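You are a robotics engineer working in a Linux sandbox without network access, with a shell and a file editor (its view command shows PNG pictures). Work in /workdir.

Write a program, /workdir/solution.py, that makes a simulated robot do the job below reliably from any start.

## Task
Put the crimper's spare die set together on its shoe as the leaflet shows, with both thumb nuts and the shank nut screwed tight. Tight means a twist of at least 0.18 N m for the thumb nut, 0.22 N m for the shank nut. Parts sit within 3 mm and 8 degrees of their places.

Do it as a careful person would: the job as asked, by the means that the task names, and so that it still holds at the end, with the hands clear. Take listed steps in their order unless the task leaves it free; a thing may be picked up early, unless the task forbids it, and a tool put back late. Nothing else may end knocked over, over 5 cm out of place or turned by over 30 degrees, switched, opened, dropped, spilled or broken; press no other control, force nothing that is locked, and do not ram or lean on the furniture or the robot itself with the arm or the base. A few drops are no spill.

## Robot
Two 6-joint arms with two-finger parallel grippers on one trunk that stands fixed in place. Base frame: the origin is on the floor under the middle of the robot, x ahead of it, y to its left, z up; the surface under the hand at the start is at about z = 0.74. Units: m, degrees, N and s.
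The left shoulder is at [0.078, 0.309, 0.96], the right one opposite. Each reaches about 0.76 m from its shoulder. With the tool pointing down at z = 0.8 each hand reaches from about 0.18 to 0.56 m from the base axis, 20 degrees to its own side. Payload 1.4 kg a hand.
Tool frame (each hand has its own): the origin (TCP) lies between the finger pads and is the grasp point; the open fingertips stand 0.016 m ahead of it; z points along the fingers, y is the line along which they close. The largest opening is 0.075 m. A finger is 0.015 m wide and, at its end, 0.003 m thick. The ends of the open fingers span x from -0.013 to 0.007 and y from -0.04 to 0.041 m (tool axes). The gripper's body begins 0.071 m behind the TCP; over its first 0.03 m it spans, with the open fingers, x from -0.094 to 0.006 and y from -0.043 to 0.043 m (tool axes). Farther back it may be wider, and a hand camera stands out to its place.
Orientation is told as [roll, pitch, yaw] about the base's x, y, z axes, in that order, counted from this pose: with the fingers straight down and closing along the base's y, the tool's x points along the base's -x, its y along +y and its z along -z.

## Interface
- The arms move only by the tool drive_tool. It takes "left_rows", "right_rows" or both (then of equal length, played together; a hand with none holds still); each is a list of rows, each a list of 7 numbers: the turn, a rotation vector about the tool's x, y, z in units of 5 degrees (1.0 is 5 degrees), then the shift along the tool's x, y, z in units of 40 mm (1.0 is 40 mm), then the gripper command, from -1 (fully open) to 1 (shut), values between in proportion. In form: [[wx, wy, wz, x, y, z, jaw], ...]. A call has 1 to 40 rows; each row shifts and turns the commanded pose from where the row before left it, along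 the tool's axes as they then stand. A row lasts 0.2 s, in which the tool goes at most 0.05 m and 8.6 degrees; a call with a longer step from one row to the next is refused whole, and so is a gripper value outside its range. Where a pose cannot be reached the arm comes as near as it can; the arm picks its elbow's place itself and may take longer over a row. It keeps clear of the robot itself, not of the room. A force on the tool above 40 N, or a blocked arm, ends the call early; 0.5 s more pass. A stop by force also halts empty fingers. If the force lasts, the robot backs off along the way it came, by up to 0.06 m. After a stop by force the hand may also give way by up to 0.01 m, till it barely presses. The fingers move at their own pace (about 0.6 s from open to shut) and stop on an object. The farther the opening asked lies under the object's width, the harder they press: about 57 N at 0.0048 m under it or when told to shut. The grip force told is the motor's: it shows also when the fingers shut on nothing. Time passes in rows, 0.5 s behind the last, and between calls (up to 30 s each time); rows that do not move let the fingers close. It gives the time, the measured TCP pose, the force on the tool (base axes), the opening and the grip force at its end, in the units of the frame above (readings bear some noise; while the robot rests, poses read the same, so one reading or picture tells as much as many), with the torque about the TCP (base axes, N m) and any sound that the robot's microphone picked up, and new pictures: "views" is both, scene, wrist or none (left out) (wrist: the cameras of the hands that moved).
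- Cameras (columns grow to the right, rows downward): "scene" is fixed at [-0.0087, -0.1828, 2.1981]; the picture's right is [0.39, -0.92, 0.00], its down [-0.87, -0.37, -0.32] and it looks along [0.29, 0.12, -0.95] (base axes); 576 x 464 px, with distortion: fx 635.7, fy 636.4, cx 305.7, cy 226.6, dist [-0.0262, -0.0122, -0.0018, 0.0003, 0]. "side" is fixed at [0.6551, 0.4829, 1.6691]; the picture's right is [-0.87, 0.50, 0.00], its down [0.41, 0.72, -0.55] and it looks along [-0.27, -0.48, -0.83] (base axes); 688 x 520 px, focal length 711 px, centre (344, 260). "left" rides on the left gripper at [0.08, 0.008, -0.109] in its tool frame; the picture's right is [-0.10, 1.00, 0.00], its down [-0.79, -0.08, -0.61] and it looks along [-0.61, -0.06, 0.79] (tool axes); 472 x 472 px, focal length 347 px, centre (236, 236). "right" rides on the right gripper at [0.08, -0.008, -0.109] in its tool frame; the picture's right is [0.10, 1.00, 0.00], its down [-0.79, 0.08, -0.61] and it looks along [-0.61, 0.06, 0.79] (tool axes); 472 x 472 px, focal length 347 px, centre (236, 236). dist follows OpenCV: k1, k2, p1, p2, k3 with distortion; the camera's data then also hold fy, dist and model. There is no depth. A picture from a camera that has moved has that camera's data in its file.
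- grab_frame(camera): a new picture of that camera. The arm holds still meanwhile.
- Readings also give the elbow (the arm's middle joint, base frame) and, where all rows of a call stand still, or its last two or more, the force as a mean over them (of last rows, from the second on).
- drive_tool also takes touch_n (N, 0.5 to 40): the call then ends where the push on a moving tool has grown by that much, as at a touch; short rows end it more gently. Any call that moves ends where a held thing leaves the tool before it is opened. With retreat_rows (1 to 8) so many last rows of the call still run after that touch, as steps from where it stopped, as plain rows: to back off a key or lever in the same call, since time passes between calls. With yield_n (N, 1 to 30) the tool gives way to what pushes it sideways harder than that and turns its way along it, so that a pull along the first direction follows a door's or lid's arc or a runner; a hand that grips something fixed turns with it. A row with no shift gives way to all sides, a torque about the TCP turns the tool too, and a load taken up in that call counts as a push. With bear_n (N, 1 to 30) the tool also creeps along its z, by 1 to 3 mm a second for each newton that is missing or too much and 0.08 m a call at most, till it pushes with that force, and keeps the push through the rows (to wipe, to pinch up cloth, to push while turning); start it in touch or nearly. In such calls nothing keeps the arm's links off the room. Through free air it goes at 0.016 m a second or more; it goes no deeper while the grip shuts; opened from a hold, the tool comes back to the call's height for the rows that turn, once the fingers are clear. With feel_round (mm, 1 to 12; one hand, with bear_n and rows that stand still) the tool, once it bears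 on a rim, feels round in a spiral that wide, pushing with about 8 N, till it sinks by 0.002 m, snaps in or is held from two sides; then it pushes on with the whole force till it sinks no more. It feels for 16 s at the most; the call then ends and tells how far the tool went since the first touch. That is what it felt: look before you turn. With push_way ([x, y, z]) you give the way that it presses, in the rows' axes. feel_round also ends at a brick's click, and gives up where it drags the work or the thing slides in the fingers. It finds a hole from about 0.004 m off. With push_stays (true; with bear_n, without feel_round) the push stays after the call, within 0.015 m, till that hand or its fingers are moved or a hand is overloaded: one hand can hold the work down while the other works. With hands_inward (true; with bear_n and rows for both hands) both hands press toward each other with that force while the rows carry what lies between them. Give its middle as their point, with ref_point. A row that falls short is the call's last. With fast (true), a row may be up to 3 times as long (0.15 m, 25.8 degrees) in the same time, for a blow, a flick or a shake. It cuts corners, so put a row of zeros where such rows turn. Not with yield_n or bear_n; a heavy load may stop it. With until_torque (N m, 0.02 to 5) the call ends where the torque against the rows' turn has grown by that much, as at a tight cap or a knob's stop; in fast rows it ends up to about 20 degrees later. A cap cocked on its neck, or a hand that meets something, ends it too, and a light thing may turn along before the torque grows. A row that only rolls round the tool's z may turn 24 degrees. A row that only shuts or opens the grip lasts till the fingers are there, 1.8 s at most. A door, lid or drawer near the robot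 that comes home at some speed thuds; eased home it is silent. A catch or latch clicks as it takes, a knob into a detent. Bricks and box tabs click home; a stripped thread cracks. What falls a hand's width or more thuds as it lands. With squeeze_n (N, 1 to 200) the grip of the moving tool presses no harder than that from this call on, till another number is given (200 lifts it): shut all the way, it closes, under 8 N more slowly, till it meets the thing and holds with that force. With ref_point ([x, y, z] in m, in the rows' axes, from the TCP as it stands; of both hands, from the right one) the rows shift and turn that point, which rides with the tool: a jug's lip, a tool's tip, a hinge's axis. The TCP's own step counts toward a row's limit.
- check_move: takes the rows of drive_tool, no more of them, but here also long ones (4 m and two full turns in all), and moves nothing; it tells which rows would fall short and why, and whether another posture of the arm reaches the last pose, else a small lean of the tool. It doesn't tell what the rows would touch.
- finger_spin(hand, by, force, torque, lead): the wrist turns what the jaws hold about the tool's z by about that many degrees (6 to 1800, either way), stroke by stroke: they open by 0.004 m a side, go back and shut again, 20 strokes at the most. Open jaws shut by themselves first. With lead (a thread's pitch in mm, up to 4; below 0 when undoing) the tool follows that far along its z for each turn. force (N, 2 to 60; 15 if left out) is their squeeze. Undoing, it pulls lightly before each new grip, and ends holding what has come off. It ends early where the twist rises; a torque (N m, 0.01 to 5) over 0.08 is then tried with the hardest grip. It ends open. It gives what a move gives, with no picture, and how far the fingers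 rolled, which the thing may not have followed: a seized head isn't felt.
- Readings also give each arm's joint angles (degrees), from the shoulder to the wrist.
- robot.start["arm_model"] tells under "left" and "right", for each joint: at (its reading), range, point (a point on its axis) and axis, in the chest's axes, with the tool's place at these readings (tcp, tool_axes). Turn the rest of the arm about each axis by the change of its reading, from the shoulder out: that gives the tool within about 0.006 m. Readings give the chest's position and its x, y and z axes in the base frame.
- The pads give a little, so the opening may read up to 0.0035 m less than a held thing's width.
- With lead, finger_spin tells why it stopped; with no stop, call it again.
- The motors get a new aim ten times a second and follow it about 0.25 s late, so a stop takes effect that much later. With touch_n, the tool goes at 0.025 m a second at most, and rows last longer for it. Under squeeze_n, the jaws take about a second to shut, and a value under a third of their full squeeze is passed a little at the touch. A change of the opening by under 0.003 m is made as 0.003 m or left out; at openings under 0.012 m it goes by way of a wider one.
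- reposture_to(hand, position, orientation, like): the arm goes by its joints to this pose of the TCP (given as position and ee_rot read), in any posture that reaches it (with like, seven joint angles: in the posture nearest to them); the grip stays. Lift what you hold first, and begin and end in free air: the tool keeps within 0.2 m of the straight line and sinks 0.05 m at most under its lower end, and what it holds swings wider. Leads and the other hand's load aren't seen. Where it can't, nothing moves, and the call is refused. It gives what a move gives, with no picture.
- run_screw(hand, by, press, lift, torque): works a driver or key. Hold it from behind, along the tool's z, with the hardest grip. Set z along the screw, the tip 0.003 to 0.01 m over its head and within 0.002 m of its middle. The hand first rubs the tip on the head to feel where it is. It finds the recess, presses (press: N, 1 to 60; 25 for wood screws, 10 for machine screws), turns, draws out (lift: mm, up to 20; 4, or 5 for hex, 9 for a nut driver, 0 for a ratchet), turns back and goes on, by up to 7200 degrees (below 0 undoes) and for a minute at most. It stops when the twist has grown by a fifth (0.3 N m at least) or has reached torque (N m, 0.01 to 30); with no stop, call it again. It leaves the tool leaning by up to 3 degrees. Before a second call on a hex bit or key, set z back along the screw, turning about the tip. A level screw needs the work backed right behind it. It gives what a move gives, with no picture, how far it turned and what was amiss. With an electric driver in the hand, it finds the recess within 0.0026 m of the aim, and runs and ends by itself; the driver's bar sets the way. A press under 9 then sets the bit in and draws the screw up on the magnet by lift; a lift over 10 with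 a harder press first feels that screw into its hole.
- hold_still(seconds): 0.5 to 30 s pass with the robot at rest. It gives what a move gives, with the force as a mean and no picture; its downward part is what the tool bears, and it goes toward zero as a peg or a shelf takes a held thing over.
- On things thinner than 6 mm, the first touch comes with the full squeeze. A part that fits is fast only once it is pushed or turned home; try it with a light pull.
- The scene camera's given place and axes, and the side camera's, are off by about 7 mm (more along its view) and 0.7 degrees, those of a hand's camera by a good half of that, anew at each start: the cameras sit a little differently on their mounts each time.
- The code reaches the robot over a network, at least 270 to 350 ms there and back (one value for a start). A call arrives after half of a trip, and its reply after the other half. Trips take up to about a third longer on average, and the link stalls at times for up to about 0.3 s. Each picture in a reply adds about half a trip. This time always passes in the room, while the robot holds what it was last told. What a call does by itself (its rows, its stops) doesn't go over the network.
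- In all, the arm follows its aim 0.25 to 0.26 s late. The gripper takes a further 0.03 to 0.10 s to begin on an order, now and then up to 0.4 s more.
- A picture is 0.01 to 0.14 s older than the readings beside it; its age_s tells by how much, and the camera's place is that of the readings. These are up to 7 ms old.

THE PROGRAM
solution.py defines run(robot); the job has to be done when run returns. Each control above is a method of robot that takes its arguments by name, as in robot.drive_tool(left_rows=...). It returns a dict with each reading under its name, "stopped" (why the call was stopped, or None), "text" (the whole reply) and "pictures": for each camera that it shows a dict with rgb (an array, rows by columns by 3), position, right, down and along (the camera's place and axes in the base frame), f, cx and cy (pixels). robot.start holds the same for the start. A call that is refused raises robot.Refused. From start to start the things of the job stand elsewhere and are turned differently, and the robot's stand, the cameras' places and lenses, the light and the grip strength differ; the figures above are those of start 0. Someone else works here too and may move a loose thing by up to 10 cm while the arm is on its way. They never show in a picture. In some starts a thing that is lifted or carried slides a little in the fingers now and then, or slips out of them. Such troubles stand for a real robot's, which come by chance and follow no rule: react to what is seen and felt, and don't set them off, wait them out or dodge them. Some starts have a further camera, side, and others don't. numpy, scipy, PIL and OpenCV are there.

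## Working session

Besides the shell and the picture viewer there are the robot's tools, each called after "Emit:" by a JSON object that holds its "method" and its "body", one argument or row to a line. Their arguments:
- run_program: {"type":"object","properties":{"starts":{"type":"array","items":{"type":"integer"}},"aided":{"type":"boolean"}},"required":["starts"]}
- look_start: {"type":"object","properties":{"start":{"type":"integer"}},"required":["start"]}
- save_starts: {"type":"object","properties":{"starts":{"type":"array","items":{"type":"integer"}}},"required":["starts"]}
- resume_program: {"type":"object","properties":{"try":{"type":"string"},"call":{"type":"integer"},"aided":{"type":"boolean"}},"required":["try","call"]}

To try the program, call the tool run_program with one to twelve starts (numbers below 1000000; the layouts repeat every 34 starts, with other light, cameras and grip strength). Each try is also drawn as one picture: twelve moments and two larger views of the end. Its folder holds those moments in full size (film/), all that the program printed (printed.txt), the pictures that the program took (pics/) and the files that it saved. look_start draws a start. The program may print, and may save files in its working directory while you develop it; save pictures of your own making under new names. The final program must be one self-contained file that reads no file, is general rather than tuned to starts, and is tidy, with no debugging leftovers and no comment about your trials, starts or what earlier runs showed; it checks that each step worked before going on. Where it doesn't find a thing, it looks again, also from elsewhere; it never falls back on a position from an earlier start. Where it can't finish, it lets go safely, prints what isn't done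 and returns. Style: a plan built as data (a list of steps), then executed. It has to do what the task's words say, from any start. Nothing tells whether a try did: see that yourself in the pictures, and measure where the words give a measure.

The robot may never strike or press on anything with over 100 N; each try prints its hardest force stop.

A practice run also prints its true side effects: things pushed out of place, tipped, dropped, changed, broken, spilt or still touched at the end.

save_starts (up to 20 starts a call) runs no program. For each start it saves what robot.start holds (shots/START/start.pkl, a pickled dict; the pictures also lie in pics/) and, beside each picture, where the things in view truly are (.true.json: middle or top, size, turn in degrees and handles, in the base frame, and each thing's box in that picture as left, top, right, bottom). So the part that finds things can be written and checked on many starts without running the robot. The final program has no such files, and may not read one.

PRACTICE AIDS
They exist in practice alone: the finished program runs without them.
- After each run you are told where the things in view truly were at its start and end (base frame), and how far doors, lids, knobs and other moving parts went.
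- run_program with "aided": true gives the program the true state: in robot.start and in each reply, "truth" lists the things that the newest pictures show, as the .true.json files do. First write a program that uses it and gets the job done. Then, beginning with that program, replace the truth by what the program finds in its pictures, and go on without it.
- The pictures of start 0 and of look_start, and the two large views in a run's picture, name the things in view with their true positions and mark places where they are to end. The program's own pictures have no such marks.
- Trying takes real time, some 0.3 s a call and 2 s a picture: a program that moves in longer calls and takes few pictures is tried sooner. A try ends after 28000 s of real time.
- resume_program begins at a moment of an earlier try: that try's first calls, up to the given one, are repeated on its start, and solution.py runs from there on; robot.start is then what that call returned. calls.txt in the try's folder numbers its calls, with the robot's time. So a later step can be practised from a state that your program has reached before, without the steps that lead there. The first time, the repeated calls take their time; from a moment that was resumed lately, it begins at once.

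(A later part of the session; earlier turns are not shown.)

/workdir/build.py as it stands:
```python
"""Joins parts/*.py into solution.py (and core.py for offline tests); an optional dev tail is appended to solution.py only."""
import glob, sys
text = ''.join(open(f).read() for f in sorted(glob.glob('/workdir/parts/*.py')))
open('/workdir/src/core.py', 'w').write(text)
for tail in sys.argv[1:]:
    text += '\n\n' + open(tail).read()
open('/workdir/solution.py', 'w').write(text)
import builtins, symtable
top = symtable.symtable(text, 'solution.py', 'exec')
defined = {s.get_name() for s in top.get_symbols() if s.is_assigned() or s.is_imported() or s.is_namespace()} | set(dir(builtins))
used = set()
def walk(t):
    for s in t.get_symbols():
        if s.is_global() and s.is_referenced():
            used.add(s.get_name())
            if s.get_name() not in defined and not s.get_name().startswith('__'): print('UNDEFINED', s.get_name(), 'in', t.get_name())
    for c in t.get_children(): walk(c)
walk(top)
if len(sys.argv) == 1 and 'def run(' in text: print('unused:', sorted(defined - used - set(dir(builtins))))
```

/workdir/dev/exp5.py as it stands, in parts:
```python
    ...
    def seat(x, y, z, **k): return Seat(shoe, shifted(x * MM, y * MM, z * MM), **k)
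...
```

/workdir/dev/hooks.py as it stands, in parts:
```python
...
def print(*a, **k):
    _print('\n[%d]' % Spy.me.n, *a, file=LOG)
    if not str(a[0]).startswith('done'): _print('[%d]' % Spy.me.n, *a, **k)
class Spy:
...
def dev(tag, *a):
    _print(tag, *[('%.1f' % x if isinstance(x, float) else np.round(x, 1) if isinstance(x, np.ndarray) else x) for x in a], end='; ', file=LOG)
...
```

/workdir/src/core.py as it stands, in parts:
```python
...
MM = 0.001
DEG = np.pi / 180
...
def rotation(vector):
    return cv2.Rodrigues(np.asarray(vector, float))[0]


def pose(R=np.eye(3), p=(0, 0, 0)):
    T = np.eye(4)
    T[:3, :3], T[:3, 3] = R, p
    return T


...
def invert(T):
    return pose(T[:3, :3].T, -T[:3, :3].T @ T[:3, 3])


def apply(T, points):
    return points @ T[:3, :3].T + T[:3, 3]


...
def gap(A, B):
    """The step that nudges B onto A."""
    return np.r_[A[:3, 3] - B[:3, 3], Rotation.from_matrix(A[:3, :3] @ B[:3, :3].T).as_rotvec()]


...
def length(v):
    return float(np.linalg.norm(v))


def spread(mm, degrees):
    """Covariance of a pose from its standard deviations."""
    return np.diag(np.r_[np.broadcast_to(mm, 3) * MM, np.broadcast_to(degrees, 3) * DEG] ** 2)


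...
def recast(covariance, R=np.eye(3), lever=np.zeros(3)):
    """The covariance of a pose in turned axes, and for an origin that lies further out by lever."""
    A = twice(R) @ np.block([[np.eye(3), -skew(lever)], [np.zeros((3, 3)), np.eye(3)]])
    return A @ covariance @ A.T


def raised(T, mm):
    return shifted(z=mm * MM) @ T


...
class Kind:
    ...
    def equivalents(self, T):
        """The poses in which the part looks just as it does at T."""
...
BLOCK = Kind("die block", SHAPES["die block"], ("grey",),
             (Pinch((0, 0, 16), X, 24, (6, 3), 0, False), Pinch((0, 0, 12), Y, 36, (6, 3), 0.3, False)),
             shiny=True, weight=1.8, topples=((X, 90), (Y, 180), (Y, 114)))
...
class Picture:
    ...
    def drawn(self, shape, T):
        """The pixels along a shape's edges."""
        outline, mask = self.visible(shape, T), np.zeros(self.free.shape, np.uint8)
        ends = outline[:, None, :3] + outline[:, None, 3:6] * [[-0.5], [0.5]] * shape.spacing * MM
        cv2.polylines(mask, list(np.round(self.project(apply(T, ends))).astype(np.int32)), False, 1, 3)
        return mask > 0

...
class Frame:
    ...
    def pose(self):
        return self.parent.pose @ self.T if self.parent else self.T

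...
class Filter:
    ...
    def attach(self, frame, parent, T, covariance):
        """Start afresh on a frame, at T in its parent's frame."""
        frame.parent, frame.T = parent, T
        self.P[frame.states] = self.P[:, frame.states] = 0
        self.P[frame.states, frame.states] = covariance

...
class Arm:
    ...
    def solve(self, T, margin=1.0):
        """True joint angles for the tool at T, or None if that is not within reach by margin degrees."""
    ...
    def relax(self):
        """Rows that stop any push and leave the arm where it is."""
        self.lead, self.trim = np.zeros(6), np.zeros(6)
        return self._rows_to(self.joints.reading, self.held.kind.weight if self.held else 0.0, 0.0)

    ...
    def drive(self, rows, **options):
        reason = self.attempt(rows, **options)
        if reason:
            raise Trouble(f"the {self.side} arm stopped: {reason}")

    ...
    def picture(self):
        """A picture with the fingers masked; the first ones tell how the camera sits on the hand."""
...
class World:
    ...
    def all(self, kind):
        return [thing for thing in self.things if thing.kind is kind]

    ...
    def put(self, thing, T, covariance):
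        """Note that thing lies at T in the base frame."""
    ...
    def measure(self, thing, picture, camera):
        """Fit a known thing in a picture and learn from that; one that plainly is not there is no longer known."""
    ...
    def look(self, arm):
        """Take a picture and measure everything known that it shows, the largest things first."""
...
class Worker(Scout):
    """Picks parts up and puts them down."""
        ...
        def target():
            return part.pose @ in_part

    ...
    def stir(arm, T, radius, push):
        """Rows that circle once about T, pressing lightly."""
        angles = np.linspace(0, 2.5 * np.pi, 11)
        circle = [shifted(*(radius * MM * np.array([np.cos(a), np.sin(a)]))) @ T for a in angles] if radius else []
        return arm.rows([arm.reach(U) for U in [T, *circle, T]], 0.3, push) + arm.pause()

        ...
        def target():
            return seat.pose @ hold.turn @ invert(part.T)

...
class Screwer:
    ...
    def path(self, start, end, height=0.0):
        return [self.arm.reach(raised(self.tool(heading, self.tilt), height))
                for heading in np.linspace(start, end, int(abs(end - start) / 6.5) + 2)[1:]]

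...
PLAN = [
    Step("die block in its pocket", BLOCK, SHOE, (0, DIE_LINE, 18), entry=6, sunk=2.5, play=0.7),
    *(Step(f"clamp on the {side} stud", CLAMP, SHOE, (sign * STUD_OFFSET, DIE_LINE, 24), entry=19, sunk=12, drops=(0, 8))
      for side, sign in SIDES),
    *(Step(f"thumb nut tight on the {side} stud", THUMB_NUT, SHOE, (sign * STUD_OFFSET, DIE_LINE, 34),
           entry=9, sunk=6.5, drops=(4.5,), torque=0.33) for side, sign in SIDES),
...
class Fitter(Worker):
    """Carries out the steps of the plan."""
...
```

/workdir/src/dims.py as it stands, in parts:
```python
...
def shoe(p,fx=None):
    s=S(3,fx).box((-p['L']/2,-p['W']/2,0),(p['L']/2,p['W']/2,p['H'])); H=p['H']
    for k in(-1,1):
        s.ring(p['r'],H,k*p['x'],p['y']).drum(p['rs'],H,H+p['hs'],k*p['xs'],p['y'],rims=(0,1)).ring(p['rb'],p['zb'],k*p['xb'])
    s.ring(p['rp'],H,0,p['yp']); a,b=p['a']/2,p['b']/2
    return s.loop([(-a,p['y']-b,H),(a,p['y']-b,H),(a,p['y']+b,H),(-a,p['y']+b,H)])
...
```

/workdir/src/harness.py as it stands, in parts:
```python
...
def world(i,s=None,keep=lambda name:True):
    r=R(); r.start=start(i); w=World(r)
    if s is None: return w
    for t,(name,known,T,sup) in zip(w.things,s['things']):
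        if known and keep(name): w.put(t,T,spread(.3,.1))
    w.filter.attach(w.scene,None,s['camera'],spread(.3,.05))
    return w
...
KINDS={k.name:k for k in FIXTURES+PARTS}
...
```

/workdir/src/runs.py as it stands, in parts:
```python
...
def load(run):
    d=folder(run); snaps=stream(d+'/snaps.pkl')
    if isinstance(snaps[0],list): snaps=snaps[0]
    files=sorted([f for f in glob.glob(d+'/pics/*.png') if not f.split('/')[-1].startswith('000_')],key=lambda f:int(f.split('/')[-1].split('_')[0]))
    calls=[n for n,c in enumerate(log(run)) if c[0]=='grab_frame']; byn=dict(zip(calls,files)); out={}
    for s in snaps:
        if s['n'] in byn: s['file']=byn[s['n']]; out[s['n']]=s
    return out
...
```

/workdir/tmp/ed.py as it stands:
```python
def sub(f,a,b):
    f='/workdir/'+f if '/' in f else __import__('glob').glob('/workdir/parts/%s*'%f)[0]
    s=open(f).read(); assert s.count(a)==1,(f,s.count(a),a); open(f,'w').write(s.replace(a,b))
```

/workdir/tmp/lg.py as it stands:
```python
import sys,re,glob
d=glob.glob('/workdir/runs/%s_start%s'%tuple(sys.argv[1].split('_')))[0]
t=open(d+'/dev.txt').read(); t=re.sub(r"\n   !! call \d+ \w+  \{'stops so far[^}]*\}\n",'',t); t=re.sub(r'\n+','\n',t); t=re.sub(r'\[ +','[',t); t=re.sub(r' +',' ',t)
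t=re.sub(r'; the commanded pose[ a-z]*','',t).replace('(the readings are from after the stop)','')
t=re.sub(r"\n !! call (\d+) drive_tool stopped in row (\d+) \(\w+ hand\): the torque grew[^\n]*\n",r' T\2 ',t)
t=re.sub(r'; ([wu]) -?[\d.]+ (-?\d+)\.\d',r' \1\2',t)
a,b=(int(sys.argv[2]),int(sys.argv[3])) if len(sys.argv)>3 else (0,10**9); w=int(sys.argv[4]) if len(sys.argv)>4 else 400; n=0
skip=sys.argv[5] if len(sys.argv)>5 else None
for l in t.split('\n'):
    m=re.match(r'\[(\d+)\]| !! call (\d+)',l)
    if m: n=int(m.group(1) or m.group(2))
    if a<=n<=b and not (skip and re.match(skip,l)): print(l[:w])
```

View /workdir/tmp/m.png

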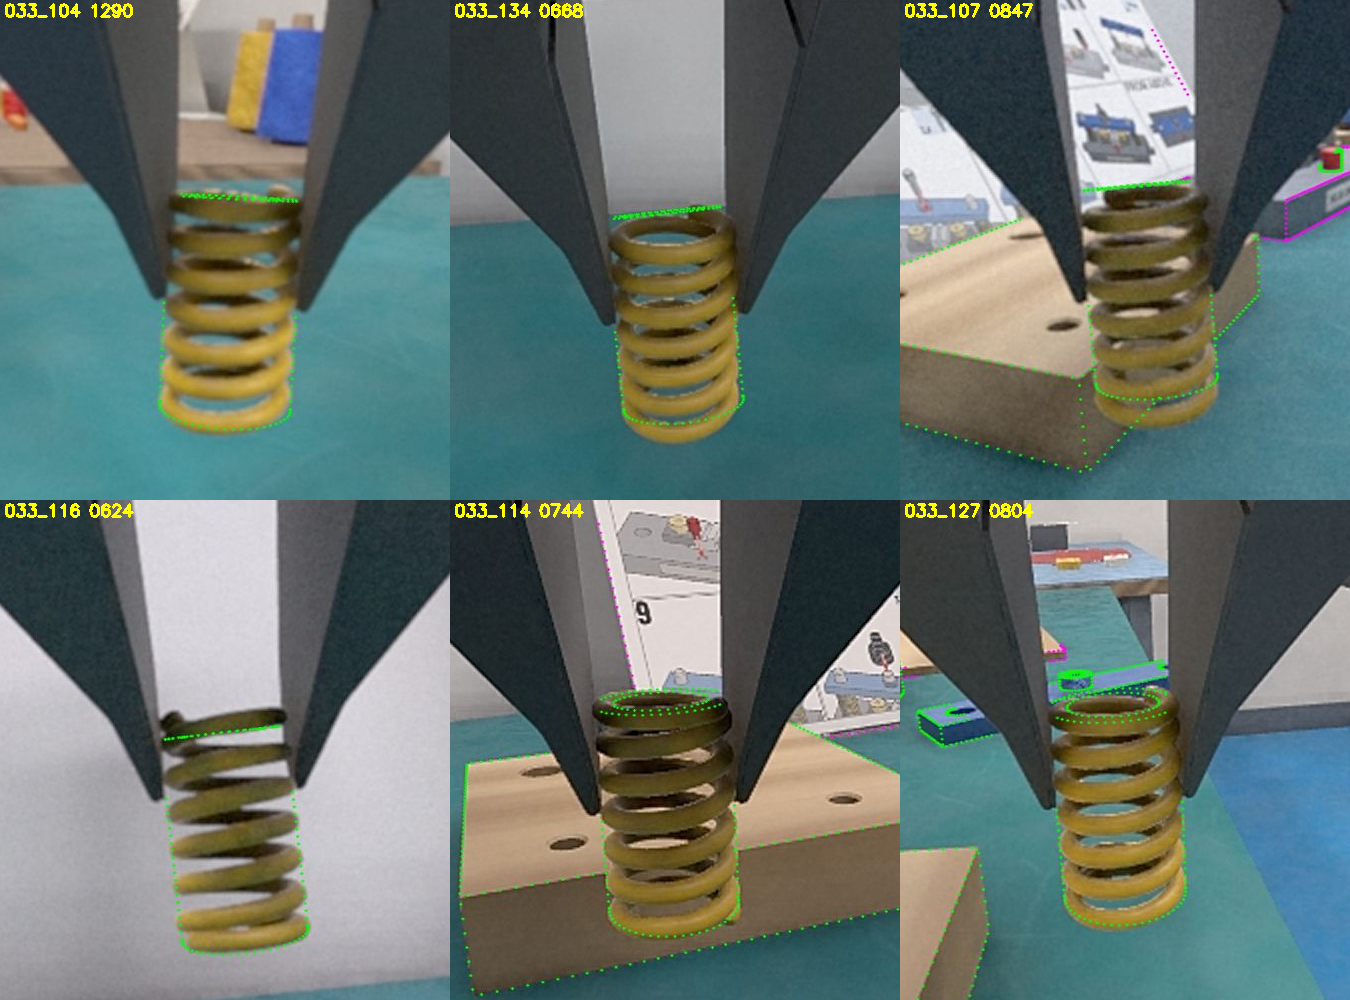

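```bash
cd /workdir && python - <<'E'
import sys; sys.path.insert(0,'/workdir/tmp')
from ed import sub
sub('60','''        needed = 0.42 if any(arm.held is thing for arm in self.arms) else 0.5
''','''        needed, wariness = (0.4, 0.02) if any(arm.held is thing for arm in self.arms) else (0.5, 0.0)
''')
sub('60','''            miss, worth = gap(match.T, T), match.support * min(1.0, 1.1 * match.count / shown)
            if worth > needed and miss @ np.linalg.solve(doubt + spread(0.3, 0.3), miss) < 30:
''','''            surprise = gap(match.T, T) @ np.linalg.solve(doubt + spread(0.3, 0.3), gap(match.T, T))
            worth = match.support * min(1.0, 1.1 * match.count / shown) - wariness * surprise
            if worth > needed and surprise < 30:
''')
sub('80','''        arm.pinch, spare = pinch, arm.opening
''','''        arm.pinch, spare = pinch, arm.opening
''')
E
python build.py >/dev/null; cat > tmp/h3.py <<'E'
import sys; sys.path.insert(0,'/workdir/src')
from harness import *
import multiprocessing as mp
np.set_printoptions(linewidth=220, suppress=True, precision=1)
cases=pickle.load(open('tmp/h2.pkl','rb'))
def one(c):
    cv2.setNumThreads(1)
    w=world(0); s=c['looks'][0]; arm=w.arms[s['side']=='right']; kind=KINDS[c['kind']]; part=w.all(kind)[0]
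    first=s['mount']@invert(s['camera'])@s['things'][s['i']][2]
    T=invert(c['tool'])@c['P']; T=min(kind.equivalents(c['P']),key=lambda U:length(gap(invert(c['tool'])@U,first)[3:])); T=invert(c['tool'])@T
    pinch=min(kind.pinches,key=lambda p:abs(p.width-s['width']/MM-.5)+length(apply(T,np.array(p.centre)*MM)-Z*.01)/MM/10+(0 if p.round else 5*(1-abs(T[1,:3]@p.axis))))
    centre=np.array(pinch.centre)*MM; across=np.cross(Y,np.cross(T[:3,2],Y)) if pinch.round else Y*np.sign(T[1,:3]@pinch.axis); now=T[:3,2] if pinch.round else T[:3,:3]@pinch.axis
    R=rotation(np.cross(now,across/length(across)))@T[:3,:3]; T=pose(R,apply(T,centre)*(1,0,1)-R@centre)
    w.filter.attach(part,arm.joints,T,recast(spread((0.8,0.3,0.8),(0.7,1,0.7)),lever=-R@centre)); arm.held=part; part.known=True; out=[]
    for s in c['looks']:
        w.filter.attach(arm.camera,arm.joints,s['mount'],spread(.2,.1)); part.match=None
        w.measure(part,runs.picture(s),arm.camera)
        out.append((part.match.support if part.match else 0,*((apply(part.T,centre)-apply(T,centre))/MM)[::2],np.degrees(np.arccos(np.clip(part.T[:3,2]@T[:3,2],-1,1)))))
    return c,np.array(out)
if __name__=='__main__':
    sel=[c for c in cases if len(sys.argv)<2 or c['kind'] in sys.argv[1:]]
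    for c,o in mp.Pool(2).imap(one,sel):
        if o[:,0].min()==0 or abs(o[:,1:3]).max()>2.2 or o[:,3].max()>2.5: print(c['run'],c['n'],c['kind'],'t%.0f'%np.degrees(np.arccos(-c['tool'][2,2])),' | '.join('%.2f %.1f %.1f %.0fd'%tuple(r) for r in o[:7]))
    print(len(sel))
E
time python tmp/h3.py
```

```text
032_26 120 clamp t20 0.72 -0.6 -0.2 0d | 0.76 0.6 3.0 0d | 0.70 0.5 3.1 1d | 0.77 0.5 3.1 1d
032_26 181 clamp t50 0.86 0.3 1.8 10d | 0.83 0.4 1.7 10d | 0.85 0.5 1.7 10d | 0.77 0.4 1.7 10d
032_26 740 shank nut t23 0.65 0.1 -0.3 0d | 0.63 0.3 0.3 3d | 0.62 0.2 0.3 3d | 0.51 0.2 0.4 3d
032_30 86 die block t30 0.79 -2.3 1.0 1d | 0.63 -1.9 0.6 1d | 0.66 -1.8 0.6 1d | 0.68 -1.8 0.6 1d
032_30 146 clamp t49 0.90 -3.3 -0.2 1d | 0.81 -3.4 -0.1 1d | 0.85 -3.5 -0.0 1d | 0.80 -3.5 0.0 1d
032_8 216 thumb nut t1 0.73 -0.2 0.3 0d | 0.73 -0.3 0.4 0d | 0.67 -0.1 1.2 3d | 0.75 -0.2 1.2 3d
032_8 519 stop pin t21 0.75 -0.2 1.4 3d | 0.75 -0.2 1.4 3d | 0.76 -0.2 1.5 3d | 0.76 -0.0 1.2 3d
032_8 547 stop pin t50 0.73 -1.5 2.8 1d | 0.74 -0.5 1.5 1d | 0.75 -0.1 0.9 1d | 0.65 0.2 0.5 1d
032_8 578 stop pin t9 0.78 -2.3 1.0 2d | 0.73 -2.4 1.1 2d | 0.67 -2.4 1.0 2d | 0.66 -2.3 1.0 2d
032_8 820 shank nut t18 0.63 -2.5 0.6 0d | 0.61 -2.5 0.7 0d | 0.60 -2.5 0.7 1d | 0.54 -2.6 0.7 1d
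032_9 694 shank nut t1 0.71 0.8 2.7 0d | 0.72 0.8 2.8 0d | 0.72 0.8 2.8 0d | 0.70 0.9 2.7 0d
032_9 721 shank nut t36 0.78 -1.2 2.5 0d | 0.74 -1.4 2.8 0d | 0.76 -1.5 3.0 0d | 0.74 -1.5 3.0 0d
033_104 118 clamp t55 0.83 -0.9 2.6 3d | 0.85 -0.3 1.8 3d | 0.82 -0.4 1.9 3d | 0.81 -0.3 1.9 3d | 0.83 -0.4 1.8 3d | 0.79 -0.4 1.9 3d | 0.79 -0.3 1.8 3d
033_104 1457 spring t45 0.79 -3.5 1.0 2d | 0.75 -3.7 1.4 3d | 0.75 -3.8 1.7 4d | 0.80 -3.9 1.8 4d
033_107 847 spring t39 0.76 -5.4 1.5 9d | 0.74 -5.7 2.1 9d | 0.74 -5.7 2.2 9d | 0.75 -5.7 2.3 9d | 0.74 -5.7 2.5 10d | 0.73 -5.7 2.6 10d | 0.72 -5.7 2.7 10d
033_114 788 punch plate t47 0.00 0.0 0.0 0d | 0.00 0.0 0.0 0d
033_116 624 spring t60 0.64 1.6 6.5 4d | 0.63 1.9 5.6 6d | 0.63 2.0 5.3 6d | 0.61 2.0 5.4 6d
033_116 859 shank nut t25 0.87 0.2 0.0 0d | 0.88 0.2 0.1 0d | 0.86 0.3 -0.1 1d | 0.84 0.5 -0.4 3d | 0.85 0.6 -0.5 4d | 0.86 0.6 -0.4 4d
033_121 104 clamp t10 0.76 -0.4 0.1 1d | 0.70 -0.5 0.3 1d | 0.67 -0.6 0.4 1d | 0.82 -0.5 -0.1 3d | 0.64 -0.6 -0.1 2d | 0.67 -0.6 0.1 2d
033_121 479 stop pin t6 0.69 -2.5 4.0 1d | 0.60 -2.5 3.9 1d | 0.66 -2.5 3.8 1d | 0.59 -2.4 3.7 1d
033_127 50 die block t35 0.80 -0.4 -0.4 1d | 0.73 1.5 1.9 1d | 0.75 1.4 2.1 1d | 0.79 1.3 2.3 1d
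033_127 79 punch plate t10 0.75 2.6 0.3 1d | 0.73 2.6 0.5 1d | 0.75 2.5 0.5 1d | 0.75 2.5 0.6 1d
033_127 167 clamp t35 0.75 0.5 1.4 4d | 0.76 0.5 1.4 4d | 0.78 0.5 1.4 4d | 0.75 0.4 1.5 4d
033_127 908 shank nut t37 0.79 0.2 -1.6 0d | 0.77 0.5 -2.1 0d | 0.76 0.6 -2.3 1d | 0.77 0.7 -2.5 1d
033_3 602 stop pin t16 0.69 -2.5 3.0 2d | 0.67 -2.5 2.9 1d | 0.64 -2.5 3.0 1d | 0.62 -2.4 2.8 1d
228
real	1m35.736s
user	3m5.757s
sys	0m2.504s
```

```bash
cd /workdir && python - <<'E'
import sys; sys.path.insert(0,'/workdir/tmp')
from ed import sub
sub('60','''            worth = match.support * min(1.0, 1.1 * match.count / shown) - wariness * surprise
''','''            kept = picture.drawn(thing.shape, match.T).sum() / picture.drawn(thing.shape, T).sum()
            worth = match.support * min(1.0, 1.05 * kept, 1.1 * match.count / shown) - wariness * surprise
''')
E
python build.py >/dev/null; time python tmp/h3.py spring clamp
```

```text
032_26 120 clamp t20 0.72 -0.6 -0.2 0d | 0.76 0.6 3.0 0d | 0.70 0.5 3.1 1d | 0.77 0.5 3.1 1d
032_30 146 clamp t49 0.90 -3.3 -0.2 1d | 0.81 -3.4 -0.1 1d | 0.85 -3.5 -0.0 1d | 0.80 -3.5 0.0 1d
033_104 1457 spring t45 0.83 -4.4 2.2 4d | 0.77 -4.4 2.4 5d | 0.74 -4.4 2.4 5d | 0.79 -4.4 2.4 5d
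033_116 624 spring t60 0.64 1.6 6.5 4d | 0.63 1.9 5.6 6d | 0.63 2.0 5.3 6d | 0.61 2.0 5.4 6d
033_121 104 clamp t10 0.76 -0.4 0.1 1d | 0.70 -0.5 0.3 1d | 0.67 -0.6 0.4 1d | 0.82 -0.5 -0.2 3d | 0.63 -0.6 -0.1 2d | 0.67 -0.6 0.0 2d
033_127 167 clamp t35 0.75 0.5 1.4 4d | 0.77 0.5 1.4 4d | 0.78 0.5 1.4 4d | 0.75 0.4 1.5 4d
75
real	0m26.812s
user	0m51.714s
sys	0m0.835s
```

```bash
cd /workdir && python - <<'E'
import sys; sys.path.insert(0,'/workdir/tmp')
from ed import sub
sub('80','''        if seat.entry:
            self.world.put(part, seat.pose @ hold.turn, spread((0.7, 0.7, 4), (1.5, 1.5, 3)))
''','''        doubt = spread((0.7, 0.7, 4), (1.5, 1.5, 3)) if seat.entry else spread((2, 2, 0.5), (0.5, 0.5, 3))
        self.world.put(part, seat.pose @ hold.turn, doubt)
''')
sub('80','''        part, rows = arm.held, arm.relax()
        self.world.put(part, part.pose, spread(1.5, 2))
''','''        part, rows = arm.held, arm.relax()
        self.world.put(part, part.pose, spread(1.5, 2))
''')
E
for r in 033_104 033_107 032_3 033_121; do echo == $r; python tmp/lg.py $r 0 9999 900 | grep -B1 -E "over.*over" | cut -c1-900; done
```

```text
== 033_104
[110] FORGOT spring; 
[118] place direct cost 8.5 drop 8 width 27.0 slid [-2.8 -0.4 6.3 0.9 2.2 -0.8]; over [-0.4 0.7 21.9 0.2 -0.1 0.4]; in 0 16.5; in 0 16.0; in 2 16.1; in 3.5 15.7; over [-0.6 0.6 22.7 -0.2 0. 0. ]; in 0 16.8; in 0 16.3; in 2 16.4; in 3.5 16.2; over [-0.2 0.1 24.2 0.6 0.1 0.2]; in 0 17.3; in 0 16.4; in 2 16.6; in 3.5 16.7; over [0.5 -0.5 21.4 0.1 0.2 -0.2]; in 0 17.0; in 0 16.4; in 2 16.1; in 3.5 16.1; 
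--
[1275] t=2577 PICK spring right direct tilt 40 cost 1.3 opening 44.0; 
[1290] place direct cost 3.0 drop 0 width 25.1 slid [2.3 -0.8 -2.8 1. 8.9 -1.2]; over [-0.1 -0.9 75. 0.3 -0.1 -0.4]; in 0 73.6; in 2 73.6; in 3.5 73.6; over [-0.6 -0.6 77.7 0.2 -0.1 -0.3]; in 0 66.8; in 0 60.2; in 0 59.4; in 2 58.9; in 3.5 58.9; over [0.6 0.6 76.8 0.7 -0.2 -0.3]; in 0 68.3; in 0 60.4; in 0 59.6; in 2 59.3; in 3.5 59.3; over [-0.1 0.8 75.7 0.3 0.1 -0.1]; in 0 64.7; in 0 57.7; in 0 57.1; in 2 56.3; in 3.5 55.9; 
--
[1360] t=2736 PICK spring right direct tilt 40 cost 1.4 opening 44.0; 
[1373] place direct cost 3.0 drop 0 width 24.8 slid [2.2 -0.6 -4.1 0.9 7.6 -0.8]; over [-0.4 -0.1 78. 0.1 -0.1 0.2]; in 0 74.3; in 0 74.6; in 2 74.1; in 3.5 73.9; over [-0.5 0.3 75.9 0.2 -0.2 0.2]; in 0 74.3; in 0 74.1; in 2 73.6; in 3.5 73.7; over [0.1 1.2 74.8 -0.1 0.1 0.1]; in 0 74.4; in 2 73.8; in 3.5 73.9; over [0.5 -0.3 76.4 -0.1 -0.3 -0.2]; in 0 74.6; in 0 74.3; in 2 73.7; in 3.5 74.1; 
== 033_107
[104] t=313 PICK clamp left direct tilt 35 cost 2.2 opening 46.0; 
[116] place direct cost 5.6 drop 8 width 27.3 slid [-1.8 -0. -0.3 0.1 0.8 -0.3]; over [-1.1 0.3 18.8 0.6 0.2 -0.2]; in 0 17.3; in 2 16.4; in 3.5 16.6; over [3.7 -0.4 21.6 -0.5 -0.8 0. ]; in 0 17.4; in 0 17.3; in 2 16.7; in 3.5 16.8; over [0.3 -0.1 18.4 -0. 0.1 0.1]; in 0 16.8; in 0 16.5; in 2 16.3; in 3.5 15.9; over [-0.1 0.7 18.2 -0.5 0.2 -0.2]; in 0 17.0; in 2 16.1; in 3.5 16.0; 
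--
[247] t=617 PICK clamp left direct tilt 50 cost 3.1 opening 46.0; 
[261] place direct cost 8.0 drop 0 width 26.9 slid [0.8 0. -1. -0.3 0.2 0.6]; over [-1.7 0.3 18.6 0.3 0.4 -0.1]; in 0 17.2; in 2 16.7; in 3.5 17.0; over [-0.6 -0.7 11.7 0.1 0.1 -0.3]; in 0 0.1; sits 0.4 -0.1 1.1; 
--
[293] t=728 PICK thumb nut right direct tilt 55 cost 6.2 opening 42.6; 
[309] place direct cost 5.5 drop 4.5 width 24.2 slid [-4.9 -0.1 1.5 -0.4 0.5 -0.4]; over [-0.3 0.7 12.6 0.4 0. 0.1]; in 0 6.9; in 0 6.6; in 2 6.8; in 3.5 6.6; over [-0.2 0.2 14.4 0.3 -0.1 0.1]; in 0 6.8; in 0 6.5; in 2 6.9; in 3.5 6.5; sits 0.1 6.0 0.3; 
--
[834] t=1943 PICK spring left direct tilt 40 cost 0.9 opening 44.0; 
[847] place direct cost 2.8 drop 0 width 24.6 slid [-0.6 -0.4 -2.5 0.4 8.9 -0.5]; over [-0.2 0.4 75.1 0.1 0.1 -0. ]; in 0 64.7; in 0 59.5; in 0 59.0; in 2 58.9; in 3.5 58.8; over [0.2 -0. 79.3 -0.1 -0. -0.1]; in 0 69.2; in 0 60.0; in 0 57.6; in 0 57.4; in 2 57.1; in 3.5 56.9; over [-0.5 0.5 76.4 0.1 0.2 0.1]; in 0 66.9; in 0 58.5; in 0 57.1; in 2 56.8; in 3.5 56.6; over [0.6 -0. 75.4 0.3 -0.4 0.2]; in 0 65.1; in 0 58.2; in 0 57.6; in 2 57.3; in 3.5 57.2; 
--
[1179] t=2714 PICK shank nut left direct tilt 40 cost 2.1 opening 52.0; 
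[1191] place direct cost 3.2 drop 6 width 33.5 slid [-1. 0.1 0.3 0. -0.6 0.2]; over [-0.7 -0.7 27.2 -0.3 -0.6 0.1]; in 0 26.5; in 2 25.2; in 3.5 23.9; over [-0.9 -1.4 28.1 0.3 -0.1 -0.3]; in 0 27.3; in 2 27.4; in 3.5 26.3; over [-1.2 -0.3 27.5 0.5 -0.5 -0. ]; in 0 27.0; in 2 27.1; in 3.5 27.1; over [-0.3 -0.8 27.2 -0.1 -0.5 0.5]; in 0 26.7; in 2 26.4; in 3.5 26.1; 
== 032_3
[105] t=253 PICK clamp right direct tilt 40 cost 2.5 opening 46.0; 
[120] place direct cost 3.5 drop 0 width 27.2 slid [1.4 0.1 -0.7 0.3 1.1 0.6]; over [0.5 3.6 22.8 -8.2 1.1 2.3]; in 0 20.3; in 0 19.9; in 2 19.4; in 3.5 19.4; over [0.8 0.2 21. -0.3 -0.2 -0.4]; in 0 20.4; in 2 20.2; in 3.5 20.0; over [0. -0. 24.2 -0.1 -0.2 -0.4]; in 0 20.5; in 0 20.3; in 2 19.8; in 3.5 19.9; over [-0.1 -0.8 21.6 0.1 -0.2 -0. ]; in 0 20.2; in 2 20.3; in 3.5 20.7; over [0.5 0.3 23.1 0.5 -0.1 -0.1]; in 0 21.0; in 0 20.6; in 2 20.5; in 3.5 20.5; 
--
[197] clamp on the right stud: no place to put the clamp down
[197] Stopped, because no place to put the clamp down. Not done: clamp on the right stud; thumb nut tight on the left stud; thumb nut tight on the right stud; stop pin in the front hole; pillar in the left hole; pillar in the right hole; spring over the left pillar; spring over the right pillar; punch plate on the pillars; punch through the boss; shank nut tight on the boss.
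== 033_121
[92] t=191 PICK clamp left direct tilt 10 cost 1.5 opening 46.0; 
[104] place direct cost 1.3 drop 0 width 27.6 slid [-0.5 0. 0.2 -0.3 -1. 0.2]; over [-0.1 1.1 22.1 -1.7 0.1 -0.2]; in 0 17.7; in 0 17.6; in 2 17.8; in 3.5 17.8; over [0.3 -0.6 25.1 0.4 -0.1 0. ]; in 0 17.8; in 0 17.5; in 2 9.7; in 2 0.7; sits 0.3 -0.5 0.6; 
--
[587] t=1326 PICK spring left direct tilt 25 cost 0.3 opening 44.0; 
[600] place direct cost 0.7 drop 0 width 25.6 slid [0.6 -0. -2.7 0. 2.3 -0. ]; over [-0.7 0.6 76.2 0.1 0.2 -0.1]; in 0 74.6; in 0 74.7; in 2 74.7; in 3.5 74.9; over [-0.5 0.5 73.9 0.2 0.1 0.2]; in 0 63.3; in 0 52.6; in 0 42.0; in 0 31.8; in 0 22.1; in 0 11.8; in 0 2.5; in 0 2.4; in 2 2.3; in 3.5 2.3; sits 0.4 0.5 0.3; 
```

```bash
cd /workdir && cat > dev/stuck.py <<'E'
del PLAN[3:]
Fitter.fetch_early = lambda self: True
def work_in(self, arm, target, lowest, radii):
    def height():
        return gap(arm.pose, target())[2] / MM
    for radius in radii:
        before = np.inf
        while lowest + 1 < height() < before - 1.5:
            before = height()
            arm.drive(self.stir(arm, raised(target(), max(before - 7, lowest - 3)), radius, 1.0))
            dev('in', radius, height())
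        if height() > lowest + 3 and len(radii) > 2:
            w = self.world; w.look(arm); back = invert(w.shoe.pose)
            c = gap(back @ arm.held.pose, np.eye(4)); b = gap(back @ w.all(BLOCK)[0].pose, np.eye(4))
            def show(T):
                T = back @ T; return np.r_[T[:3, 3] / MM, T[:2, 2] / DEG, (np.arctan2(T[1, 0], T[0, 0]) / DEG + 90) % 180 - 90]
            dev('\n[%d] STUCK' % Spy.me.n, show(arm.held.pose), 'block', show(w.all(BLOCK)[0].pose), 'F', np.array(arm.reply[arm.side + '_contact_force']))
    return height()
Worker.work_in = work_in
E
python build.py dev/hooks.py dev/stuck.py
```

```text
(no output)
```

Emit:
{"method": "run_program", "body": {
  "starts": [107,104,114,103]
}}

```text
start 107: the program ran to its end; ended at 611 s after 228 calls; force stops 0; side effects: none; picture: runs/035_start107/film.png
truly, at the start (base frame, m): die block middle [0.512, -0.22, 0.759], turned -19.0 degrees; die clamp middle [0.439, 0.044, 0.745], turned 96.0 degrees; guide pillar middle [0.589, 0.392, 0.794], turned -80.0 degrees; die spring middle [0.501, 0.138, 0.762], turned 82.0 degrees; die clamp middle [0.395, -0.138, 0.75], turned 95.0 degrees; guide pillar middle [0.605, 0.304, 0.794], turned -80.0 degrees; die spring middle [0.446, 0.416, 0.762], turned -10.0 degrees; strip stop pin middle [0.681, 0.42, 0.753], turned 146.0 degrees; punch plate middle [0.69, -0.332, 0.76], turned -62.0 degrees; curling punch middle [0.427, 0.177, 0.763], turned 99.0 degrees; thumb nut middle [0.414, -0.321, 0.747], turned 165.0 degrees; thumb nut middle [0.716, -0.087, 0.747], turned 178.0 degrees; shank nut middle [0.492, -0.342, 0.757], turned 135.0 degrees; pin holder middle [0.558, 0.341, 0.754], turned -80.0 degrees; die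 parts board middle [0.48, -0.175, 0.744], turned -86.0 degrees
truly, at the end (base frame, m): die block middle [0.587, 0.07, 0.769], turned -90.0 degrees; die clamp middle [0.588, 0.101, 0.769], turned 90.0 degrees; guide pillar middle [0.589, 0.392, 0.794], turned -80.0 degrees; die spring middle [0.501, 0.138, 0.762], turned 82.0 degrees; die clamp middle [0.587, 0.039, 0.769], turned -90.0 degrees; guide pillar middle [0.605, 0.304, 0.794], turned -80.0 degrees; die spring middle [0.446, 0.416, 0.762], turned -10.0 degrees; strip stop pin middle [0.681, 0.42, 0.753], turned 146.0 degrees; punch plate middle [0.69, -0.332, 0.76], turned -62.0 degrees; curling punch middle [0.427, 0.177, 0.763], turned 99.0 degrees; thumb nut middle [0.414, -0.321, 0.747], turned 165.0 degrees; thumb nut middle [0.716, -0.087, 0.747], turned 178.0 degrees; shank nut middle [0.492, -0.342, 0.757], turned 135.0 degrees
cpu 245

start 104: the program ran to its end; ended at 411 s after 170 calls; force stops 0; side effects: none; picture: runs/035_start104/film.png
truly, at the start (base frame, m): die block middle [0.41, -0.247, 0.751], turned 178.0 degrees; die clamp middle [0.674, 0.091, 0.745], turned 154.0 degrees; guide pillar middle [0.675, 0.269, 0.794], turned -95.0 degrees; die spring middle [0.425, 0.346, 0.762], turned 29.0 degrees; die clamp middle [0.422, -0.44, 0.745], turned -97.0 degrees; guide pillar middle [0.667, 0.18, 0.794], turned -95.0 degrees; die spring middle [0.441, 0.166, 0.762], turned -1.0 degrees; strip stop pin middle [0.562, 0.35, 0.753], turned -54.0 degrees; punch plate middle [0.691, -0.053, 0.75], turned -85.0 degrees; curling punch middle [0.436, 0.059, 0.763], turned 64.0 degrees; thumb nut middle [0.584, -0.316, 0.755], turned 16.0 degrees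; thumb nut middle [0.652, -0.182, 0.747], turned -100.0 degrees; shank nut middle [0.554, -0.452, 0.757], turned 35.0 degrees; die parts board middle [0.53, -0.302, 0.744], turned -92.0 degrees; pin holder middle [0.631, 0.228, 0.754], turned -95.0 degrees
truly, at the end (base frame, m): die block middle [0.587, -0.03, 0.769], turned 90.0 degrees; die clamp middle [0.586, 0.0, 0.769], turned 90.0 degrees; guide pillar middle [0.675, 0.269, 0.794], turned -95.0 degrees; die spring middle [0.425, 0.346, 0.762], turned 29.0 degrees; die clamp middle [0.588, -0.061, 0.769], turned 90.0 degrees; guide pillar middle [0.667, 0.18, 0.794], turned -95.0 degrees; die spring middle [0.441, 0.166, 0.762], turned -1.0 degrees; strip stop pin middle [0.562, 0.35, 0.753], turned -54.0 degrees; punch plate middle [0.691, -0.053, 0.75], turned -85.0 degrees; curling punch middle [0.436, 0.059, 0.763], turned 64.0 degrees; thumb nut middle [0.584, -0.316, 0.755], turned 16.0 degrees; thumb nut middle [0.652, -0.182, 0.747], turned -100.0 degrees; shank nut middle [0.554, -0.452, 0.757], turned 35.0 degrees
cpu 126

start 114: the program ran to its end; ended at 392 s after 159 calls; force stops 0; side effects: none; picture: runs/035_start114/film.png
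truly, at the start (base frame, m): die block middle [0.586, -0.235, 0.759], turned -152.0 degrees; die clamp middle [0.47, 0.105, 0.745], turned 167.0 degrees; guide pillar middle [0.669, 0.346, 0.794], turned -94.0 degrees; die spring middle [0.395, 0.156, 0.762], turned 149.0 degrees; die clamp middle [0.394, -0.235, 0.745], turned 101.0 degrees; guide pillar middle [0.663, 0.257, 0.794], turned -94.0 degrees; die spring middle [0.518, 0.344, 0.762], turned -132.0 degrees; strip stop pin middle [0.509, 0.15, 0.753], turned 122.0 degrees; punch plate middle [0.671, -0.082, 0.759], turned -109.0 degrees; curling punch middle [0.447, 0.01, 0.763], turned 177.0 degrees; thumb nut middle [0.473, 0.051, 0.747], turned -26.0 degrees; thumb nut middle [0.404, -0.159, 0.747], turned -86.0 degrees; shank nut middle [0.499, -0.103, 0.765], turned 78.0 degrees; pin holder middle [0.626, 0.304, 0.754], turned -94.0 degrees; die parts board middle [0.518, -0.177, 0.744], turned -95.0 degrees
truly, at the end (base frame, m): die block middle [0.587, 0.07, 0.769], turned -90.0 degrees; die clamp middle [0.587, 0.101, 0.769], turned 90.0 degrees; guide pillar middle [0.669, 0.346, 0.794], turned -94.0 degrees; die spring middle [0.395, 0.156, 0.762], turned 149.0 degrees; die clamp middle [0.588, 0.039, 0.769], turned 90.0 degrees; guide pillar middle [0.663, 0.257, 0.794], turned -94.0 degrees; die spring middle [0.518, 0.344, 0.762], turned -132.0 degrees; strip stop pin middle [0.509, 0.15, 0.753], turned 122.0 degrees; punch plate middle [0.671, -0.082, 0.759], turned -109.0 degrees; curling punch middle [0.447, 0.01, 0.763], turned 177.0 degrees; thumb nut middle [0.473, 0.051, 0.747], turned -26.0 degrees; thumb nut middle [0.404, -0.159, 0.747], turned -86.0 degrees; shank nut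 middle [0.509, -0.105, 0.765], turned -7.0 degrees
cpu 117

start 103: the program ran to its end; ended at 309 s after 124 calls; force stops 0; side effects: none; picture: runs/035_start103/film.png
truly, at the start (base frame, m): die block middle [0.408, -0.36, 0.751], turned 138.0 degrees; die clamp middle [0.252, -0.157, 0.745], turned 3.0 degrees; guide pillar middle [0.49, 0.362, 0.794], turned -82.0 degrees; die spring middle [0.504, 0.094, 0.762], turned -118.0 degrees; die clamp middle [0.436, -0.186, 0.753], turned 109.0 degrees; guide pillar middle [0.503, 0.273, 0.794], turned -82.0 degrees; die spring middle [0.247, 0.114, 0.762], turned 81.0 degrees; strip stop pin middle [0.491, 0.006, 0.753], turned -15.0 degrees; punch plate middle [0.317, -0.01, 0.754], turned 140.0 degrees; curling punch middle [0.365, 0.441, 0.763], turned -167.0 degrees; thumb nut middle [0.318, 0.133, 0.747], turned -153.0 degrees; thumb nut middle [0.365, -0.202, 0.755], turned -43.0 degrees; shank nut middle [0.289, -0.16, 0.757], turned -178.0 degrees; die parts board middle [0.381, -0.178, 0.744], turned -90.0 degrees; plate rest middle [0.517, -0.195, 0.747], turned -90.0 degrees; pin holder middle [0.457, 0.312, 0.754], turned -82.0 degrees
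truly, at the end (base frame, m): die block middle [0.437, 0.07, 0.769], turned 90.0 degrees; die clamp middle [0.437, 0.039, 0.769], turned 89.0 degrees; guide pillar middle [0.49, 0.362, 0.794], turned -82.0 degrees; die spring middle [0.504, 0.094, 0.762], turned -118.0 degrees; die clamp middle [0.437, 0.101, 0.769], turned 91.0 degrees; guide pillar middle [0.503, 0.273, 0.794], turned -82.0 degrees; die spring middle [0.247, 0.114, 0.762], turned 81.0 degrees; strip stop pin middle [0.491, 0.006, 0.753], turned -15.0 degrees; punch plate middle [0.317, -0.01, 0.754], turned 140.0 degrees; curling punch middle [0.365, 0.441, 0.763], turned -167.0 degrees; thumb nut middle [0.318, 0.133, 0.747], turned -153.0 degrees; thumb nut middle [0.365, -0.202, 0.755], turned -43.0 degrees; shank nut middle [0.289, -0.16, 0.757], turned -178.0 degrees
cpu 85
```

```bash
cd /workdir && for r in 107 104 114 103; do echo == $r; python tmp/lg.py 035_$r 0 9999 330 '\[\d+\] (FOUND|weak|extra)' ; done
```

```text
== 107

[48] t=216 PICK die block right via tilt 5 cost 0.2 opening 42.0; 
[61] place via cost 0.1 drop 0 width 23.8 slid [-0.1 -0.1 0. 0.3 -0.4 0.2]; over [0.3 -2. 3.2 -0. -0.1 0.1]; in 0 -0.9; sits 197.9 -18.1 1.8; 
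[75] t=264 PICK die block left direct tilt 30 cost 0.7 opening 42.0; 
[88] place direct cost 3.3 drop 0 width 23.8 slid [-0.8 0.1 -0.4 -0. 0.8 0.2]; over [-0.7 0.6 6.2 0.4 0. -0. ]; in 0 -0.7; sits 0.4 -0.5 0.7; 
[103] done: die block in its pocket
sits 158.7 -23.8 6.0; 
[106] t=319 PICK clamp left direct tilt 35 cost 2.2 opening 46.0; 
[118] place direct cost 5.6 drop 8 width 27.3 slid [-0.1 0. 0.1 0.2 0.6 -0.6]; over [-0.2 -0.7 13.9 0.1 0.2 -0. ]; in 0 5.5; sits 0.8 0.9 3.1; 
[130] done: clamp on the left stud
sits 260.0 -18.5 24.4; 
[133] t=388 PICK clamp right via tilt 24 cost 1.7 opening 54.0; 
[146] place via cost 1.5 drop 0 width 35.5 slid [-0.2 0.1 -1.4 -0.1 0.2 0.1]; over [-0.1 -1.6 2.5 -0.4 0.2 -0.2]; in 0 1.5; in 0 1.4; sits 176.0 -23.9 62.2; 
[161] t=462 PICK clamp left direct tilt 55 cost 3.3 opening 46.0; 
[174] place direct cost 6.0 drop 8 width 27.3 slid [-0. -0.2 0.3 0.1 2.2 -0.7]; over [0. -0.2 20.1 0. -0.5 -0.1]; in 0 16.8; in 0 15.9; 
[186] STUCK [32.3 6.7 41.4 -0.5 -0.4 0. ] block [0.4 5.8 17.4 0.1 -0.3 0.3] F [-1.6 -0.1 2.5]; in 2 17.3; 
[188] STUCK [34.8 11.8 43.4 -3.6 -0.9 -0.3] block [0.4 5.9 17.4 0.1 -0.3 0.4] F [-0.9 0.8 1.2]; in 3.5 19.4; 
[190] STUCK [33.8 12.7 43.4 -1.3 -1.9 0.2] block [0.4 5.9 17.4 0.1 -0.2 0.3] F [-1. 1.8 2. ]; over [2.1 -0.5 19.4 -0.2 -0.9 0. ]; in 0 17.6; in 0 17.5; 
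[204] STUCK [31.6 8.7 43.1 -0.5 -0.5 0.4] block [0.5 5.8 17.5 0.1 -0.3 0.3] F [-2.7 1.1 1.8]; in 2 19.3; 
[206] STUCK [34.7 14.3 43.3 -1.3 -1.5 0.2] block [0.5 5.8 17.5 0.1 -0.3 0.3] F [-0.9 1. 2.1]; in 3.5 19.2; 
[208] STUCK [35.3 14.1 43.2 -1.5 -1.2 0.1] block [0.5 5.8 17.5 0.1 -0.2 0.3] F [1.9 0.5 3.5]; over [-0.4 -0.7 19. 0. 0. -0.1]; in 0 15.6; in 0 15.4; 
[220] STUCK [32.6 6.5 40.4 1.7 -0.1 -0.1] block [0.6 5.8 17.5 0. -0.2 0.3] F [1.2 -0.3 2.8]; in 2 10.4; in 2 6.5; sits 0.1 -0.1 0.3; 
[225] done: clamp on the right stud

== 104

[44] t=124 PICK die block right direct tilt 35 cost 1.3 opening 42.0; 
[58] place direct cost 2.9 drop 0 width 23.6 slid [-1.1 -0.1 -0.5 0.2 -0.2 0.1]; over [0.1 -0.3 10. 0.4 -0.1 -0.1]; in 0 4.2; in 0 -1.2; sits 0.4 -0.2 1.0; 
[71] done: die block in its pocket
sits 124.9 -24.7 63.8; 
[74] t=182 PICK clamp left via tilt 50 cost 4.2 opening 46.0; 
[90] place via cost 3.8 drop 0 width 27.0 slid [-2.8 0. 2.1 -0.1 -0.8 0.2]; over [-1.8 0.3 3.1 0. 0.1 -0.2]; in 0 -0.2; sits 183.8 -24.2 1.0; 
[105] t=246 PICK clamp right direct tilt 55 cost 4.6 opening 46.0; 
[120] place direct cost 5.7 drop 8 width 27.0 slid [3.1 0. -2.8 -0.2 2.2 0.1]; over [0.3 0.5 19. -0.4 0.1 -0.3]; in 0 17.4; in 0 16.0; 
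[134] STUCK [-32.2 6.5 40.9 0. 0.2 -0.3] block [-0.3 6.2 17.9 -0.1 -0.8 0.4] F [-1.7 -1.4 2.3]; in 2 0.7; sits 0.4 -0.3 1.2; 
[138] done: clamp on the left stud
sits 413.8 -23.8 6.4; 
[141] t=335 PICK clamp right direct tilt 50 cost 3.1 opening 46.0; 
[153] place direct cost 5.1 drop 8 width 27.3 slid [-0.6 -0.1 1.2 0.3 0.1 -0.6]; over [-0.5 0.1 23.5 0.4 0.3 -0.1]; in 0 18.8; in 0 12.2; in 0 7.0; sits 0.5 -0.5 1.2; 
[167] done: clamp on the right stud

== 114

[36] t=127 PICK die block right via tilt 20 cost 0.9 opening 54.0; 
[49] place via cost 1.3 drop 0 width 35.9 slid [-2.9 -0.1 0.6 0.2 -1.1 -0.5]; over [-1.1 -1.2 1.6 0. 0.6 0.1]; in 0 0.2; sits 203.5 -18.0 30.8; 
[64] t=176 PICK die block left direct tilt 30 cost 0.9 opening 42.0; 
[77] place direct cost 1.8 drop 0 width 23.4 slid [0.4 0.1 0.5 -0. 0.3 0.1]; over [-0.4 0.5 8.9 0.6 -0.2 -0. ]; in 0 1.5; in 0 -1.9; sits 0.3 -0.6 0.5; 
[93] done: die block in its pocket
sits 116.7 -24.7 76.6; 
[96] t=234 PICK clamp left direct tilt 45 cost 3.5 opening 46.0; 
[109] place direct cost 5.3 drop 8 width 27.0 slid [0.2 0.1 1.2 -0.1 0.5 0.1]; over [-0.2 -0.7 23. 0.5 -0.1 -0.1]; in 0 13.7; in 0 8.3; sits 0.6 -0.1 0.8; 
[123] done: clamp on the left stud
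sits 335.8 -24.0 11.6; 
[126] t=309 PICK clamp left direct tilt 50 cost 2.9 opening 46.0; 
[144] place direct cost 6.2 drop 8 width 27.0 slid [-1.9 0.1 1.1 -0.1 -0.4 0.3]; over [-0.4 -0.9 18.1 0.1 0.3 0.2]; in 0 9.8; in 0 6.0; sits 0.6 -0.0 0.4; 
[156] done: clamp on the right stud

== 103

[36] t=127 PICK die block right direct tilt 25 cost 0.8 opening 42.0; 
[48] place direct cost 2.0 drop 0 width 23.5 slid [-1.6 0. 0.2 0.1 -0.6 0.1]; over [0.1 -0.4 10.7 -0.2 -0. 0.2]; in 0 4.6; in 0 4.3; 
[58] STUCK [1.2 4.4 22.8 -0.2 0.4 0.2] block [1.2 4.4 22.8 -0.2 0.4 0.2] F [-1. -0.3 3.6]; in 2 -1.2; sits 0.5 -0.5 0.4; 
[62] done: die block in its pocket
sits 286.9 -16.9 19.1; 
[65] t=175 PICK clamp right direct tilt 29 cost 3.6 opening 46.0; 
[77] place direct cost 2.3 drop 8 width 27.3 slid [-1.2 -0.1 -0.1 0.2 0.1 -0.2]; over [-0.5 -0.7 20.2 -0.2 0.1 -0.2]; in 0 14.8; in 0 11.9; in 0 8.9; sits 0.2 0.1 0.5; 
[93] done: clamp on the left stud
sits 270.1 -24.2 86.9; 
[96] t=245 PICK clamp left direct tilt 15 cost 4.5 opening 46.0; 
[108] place direct cost 1.1 drop 8 width 27.3 slid [-0.1 0. 0.9 0.3 0.8 -0.3]; over [-0.8 -0.6 21.9 0.5 0.2 0.1]; in 0 12.5; in 0 2.5; sits 0.2 -0.1 0.9; 
[121] done: clamp on the right stud
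```

```bash
cd /workdir && python build.py dev/hooks.py
```

```text
(no output)
```

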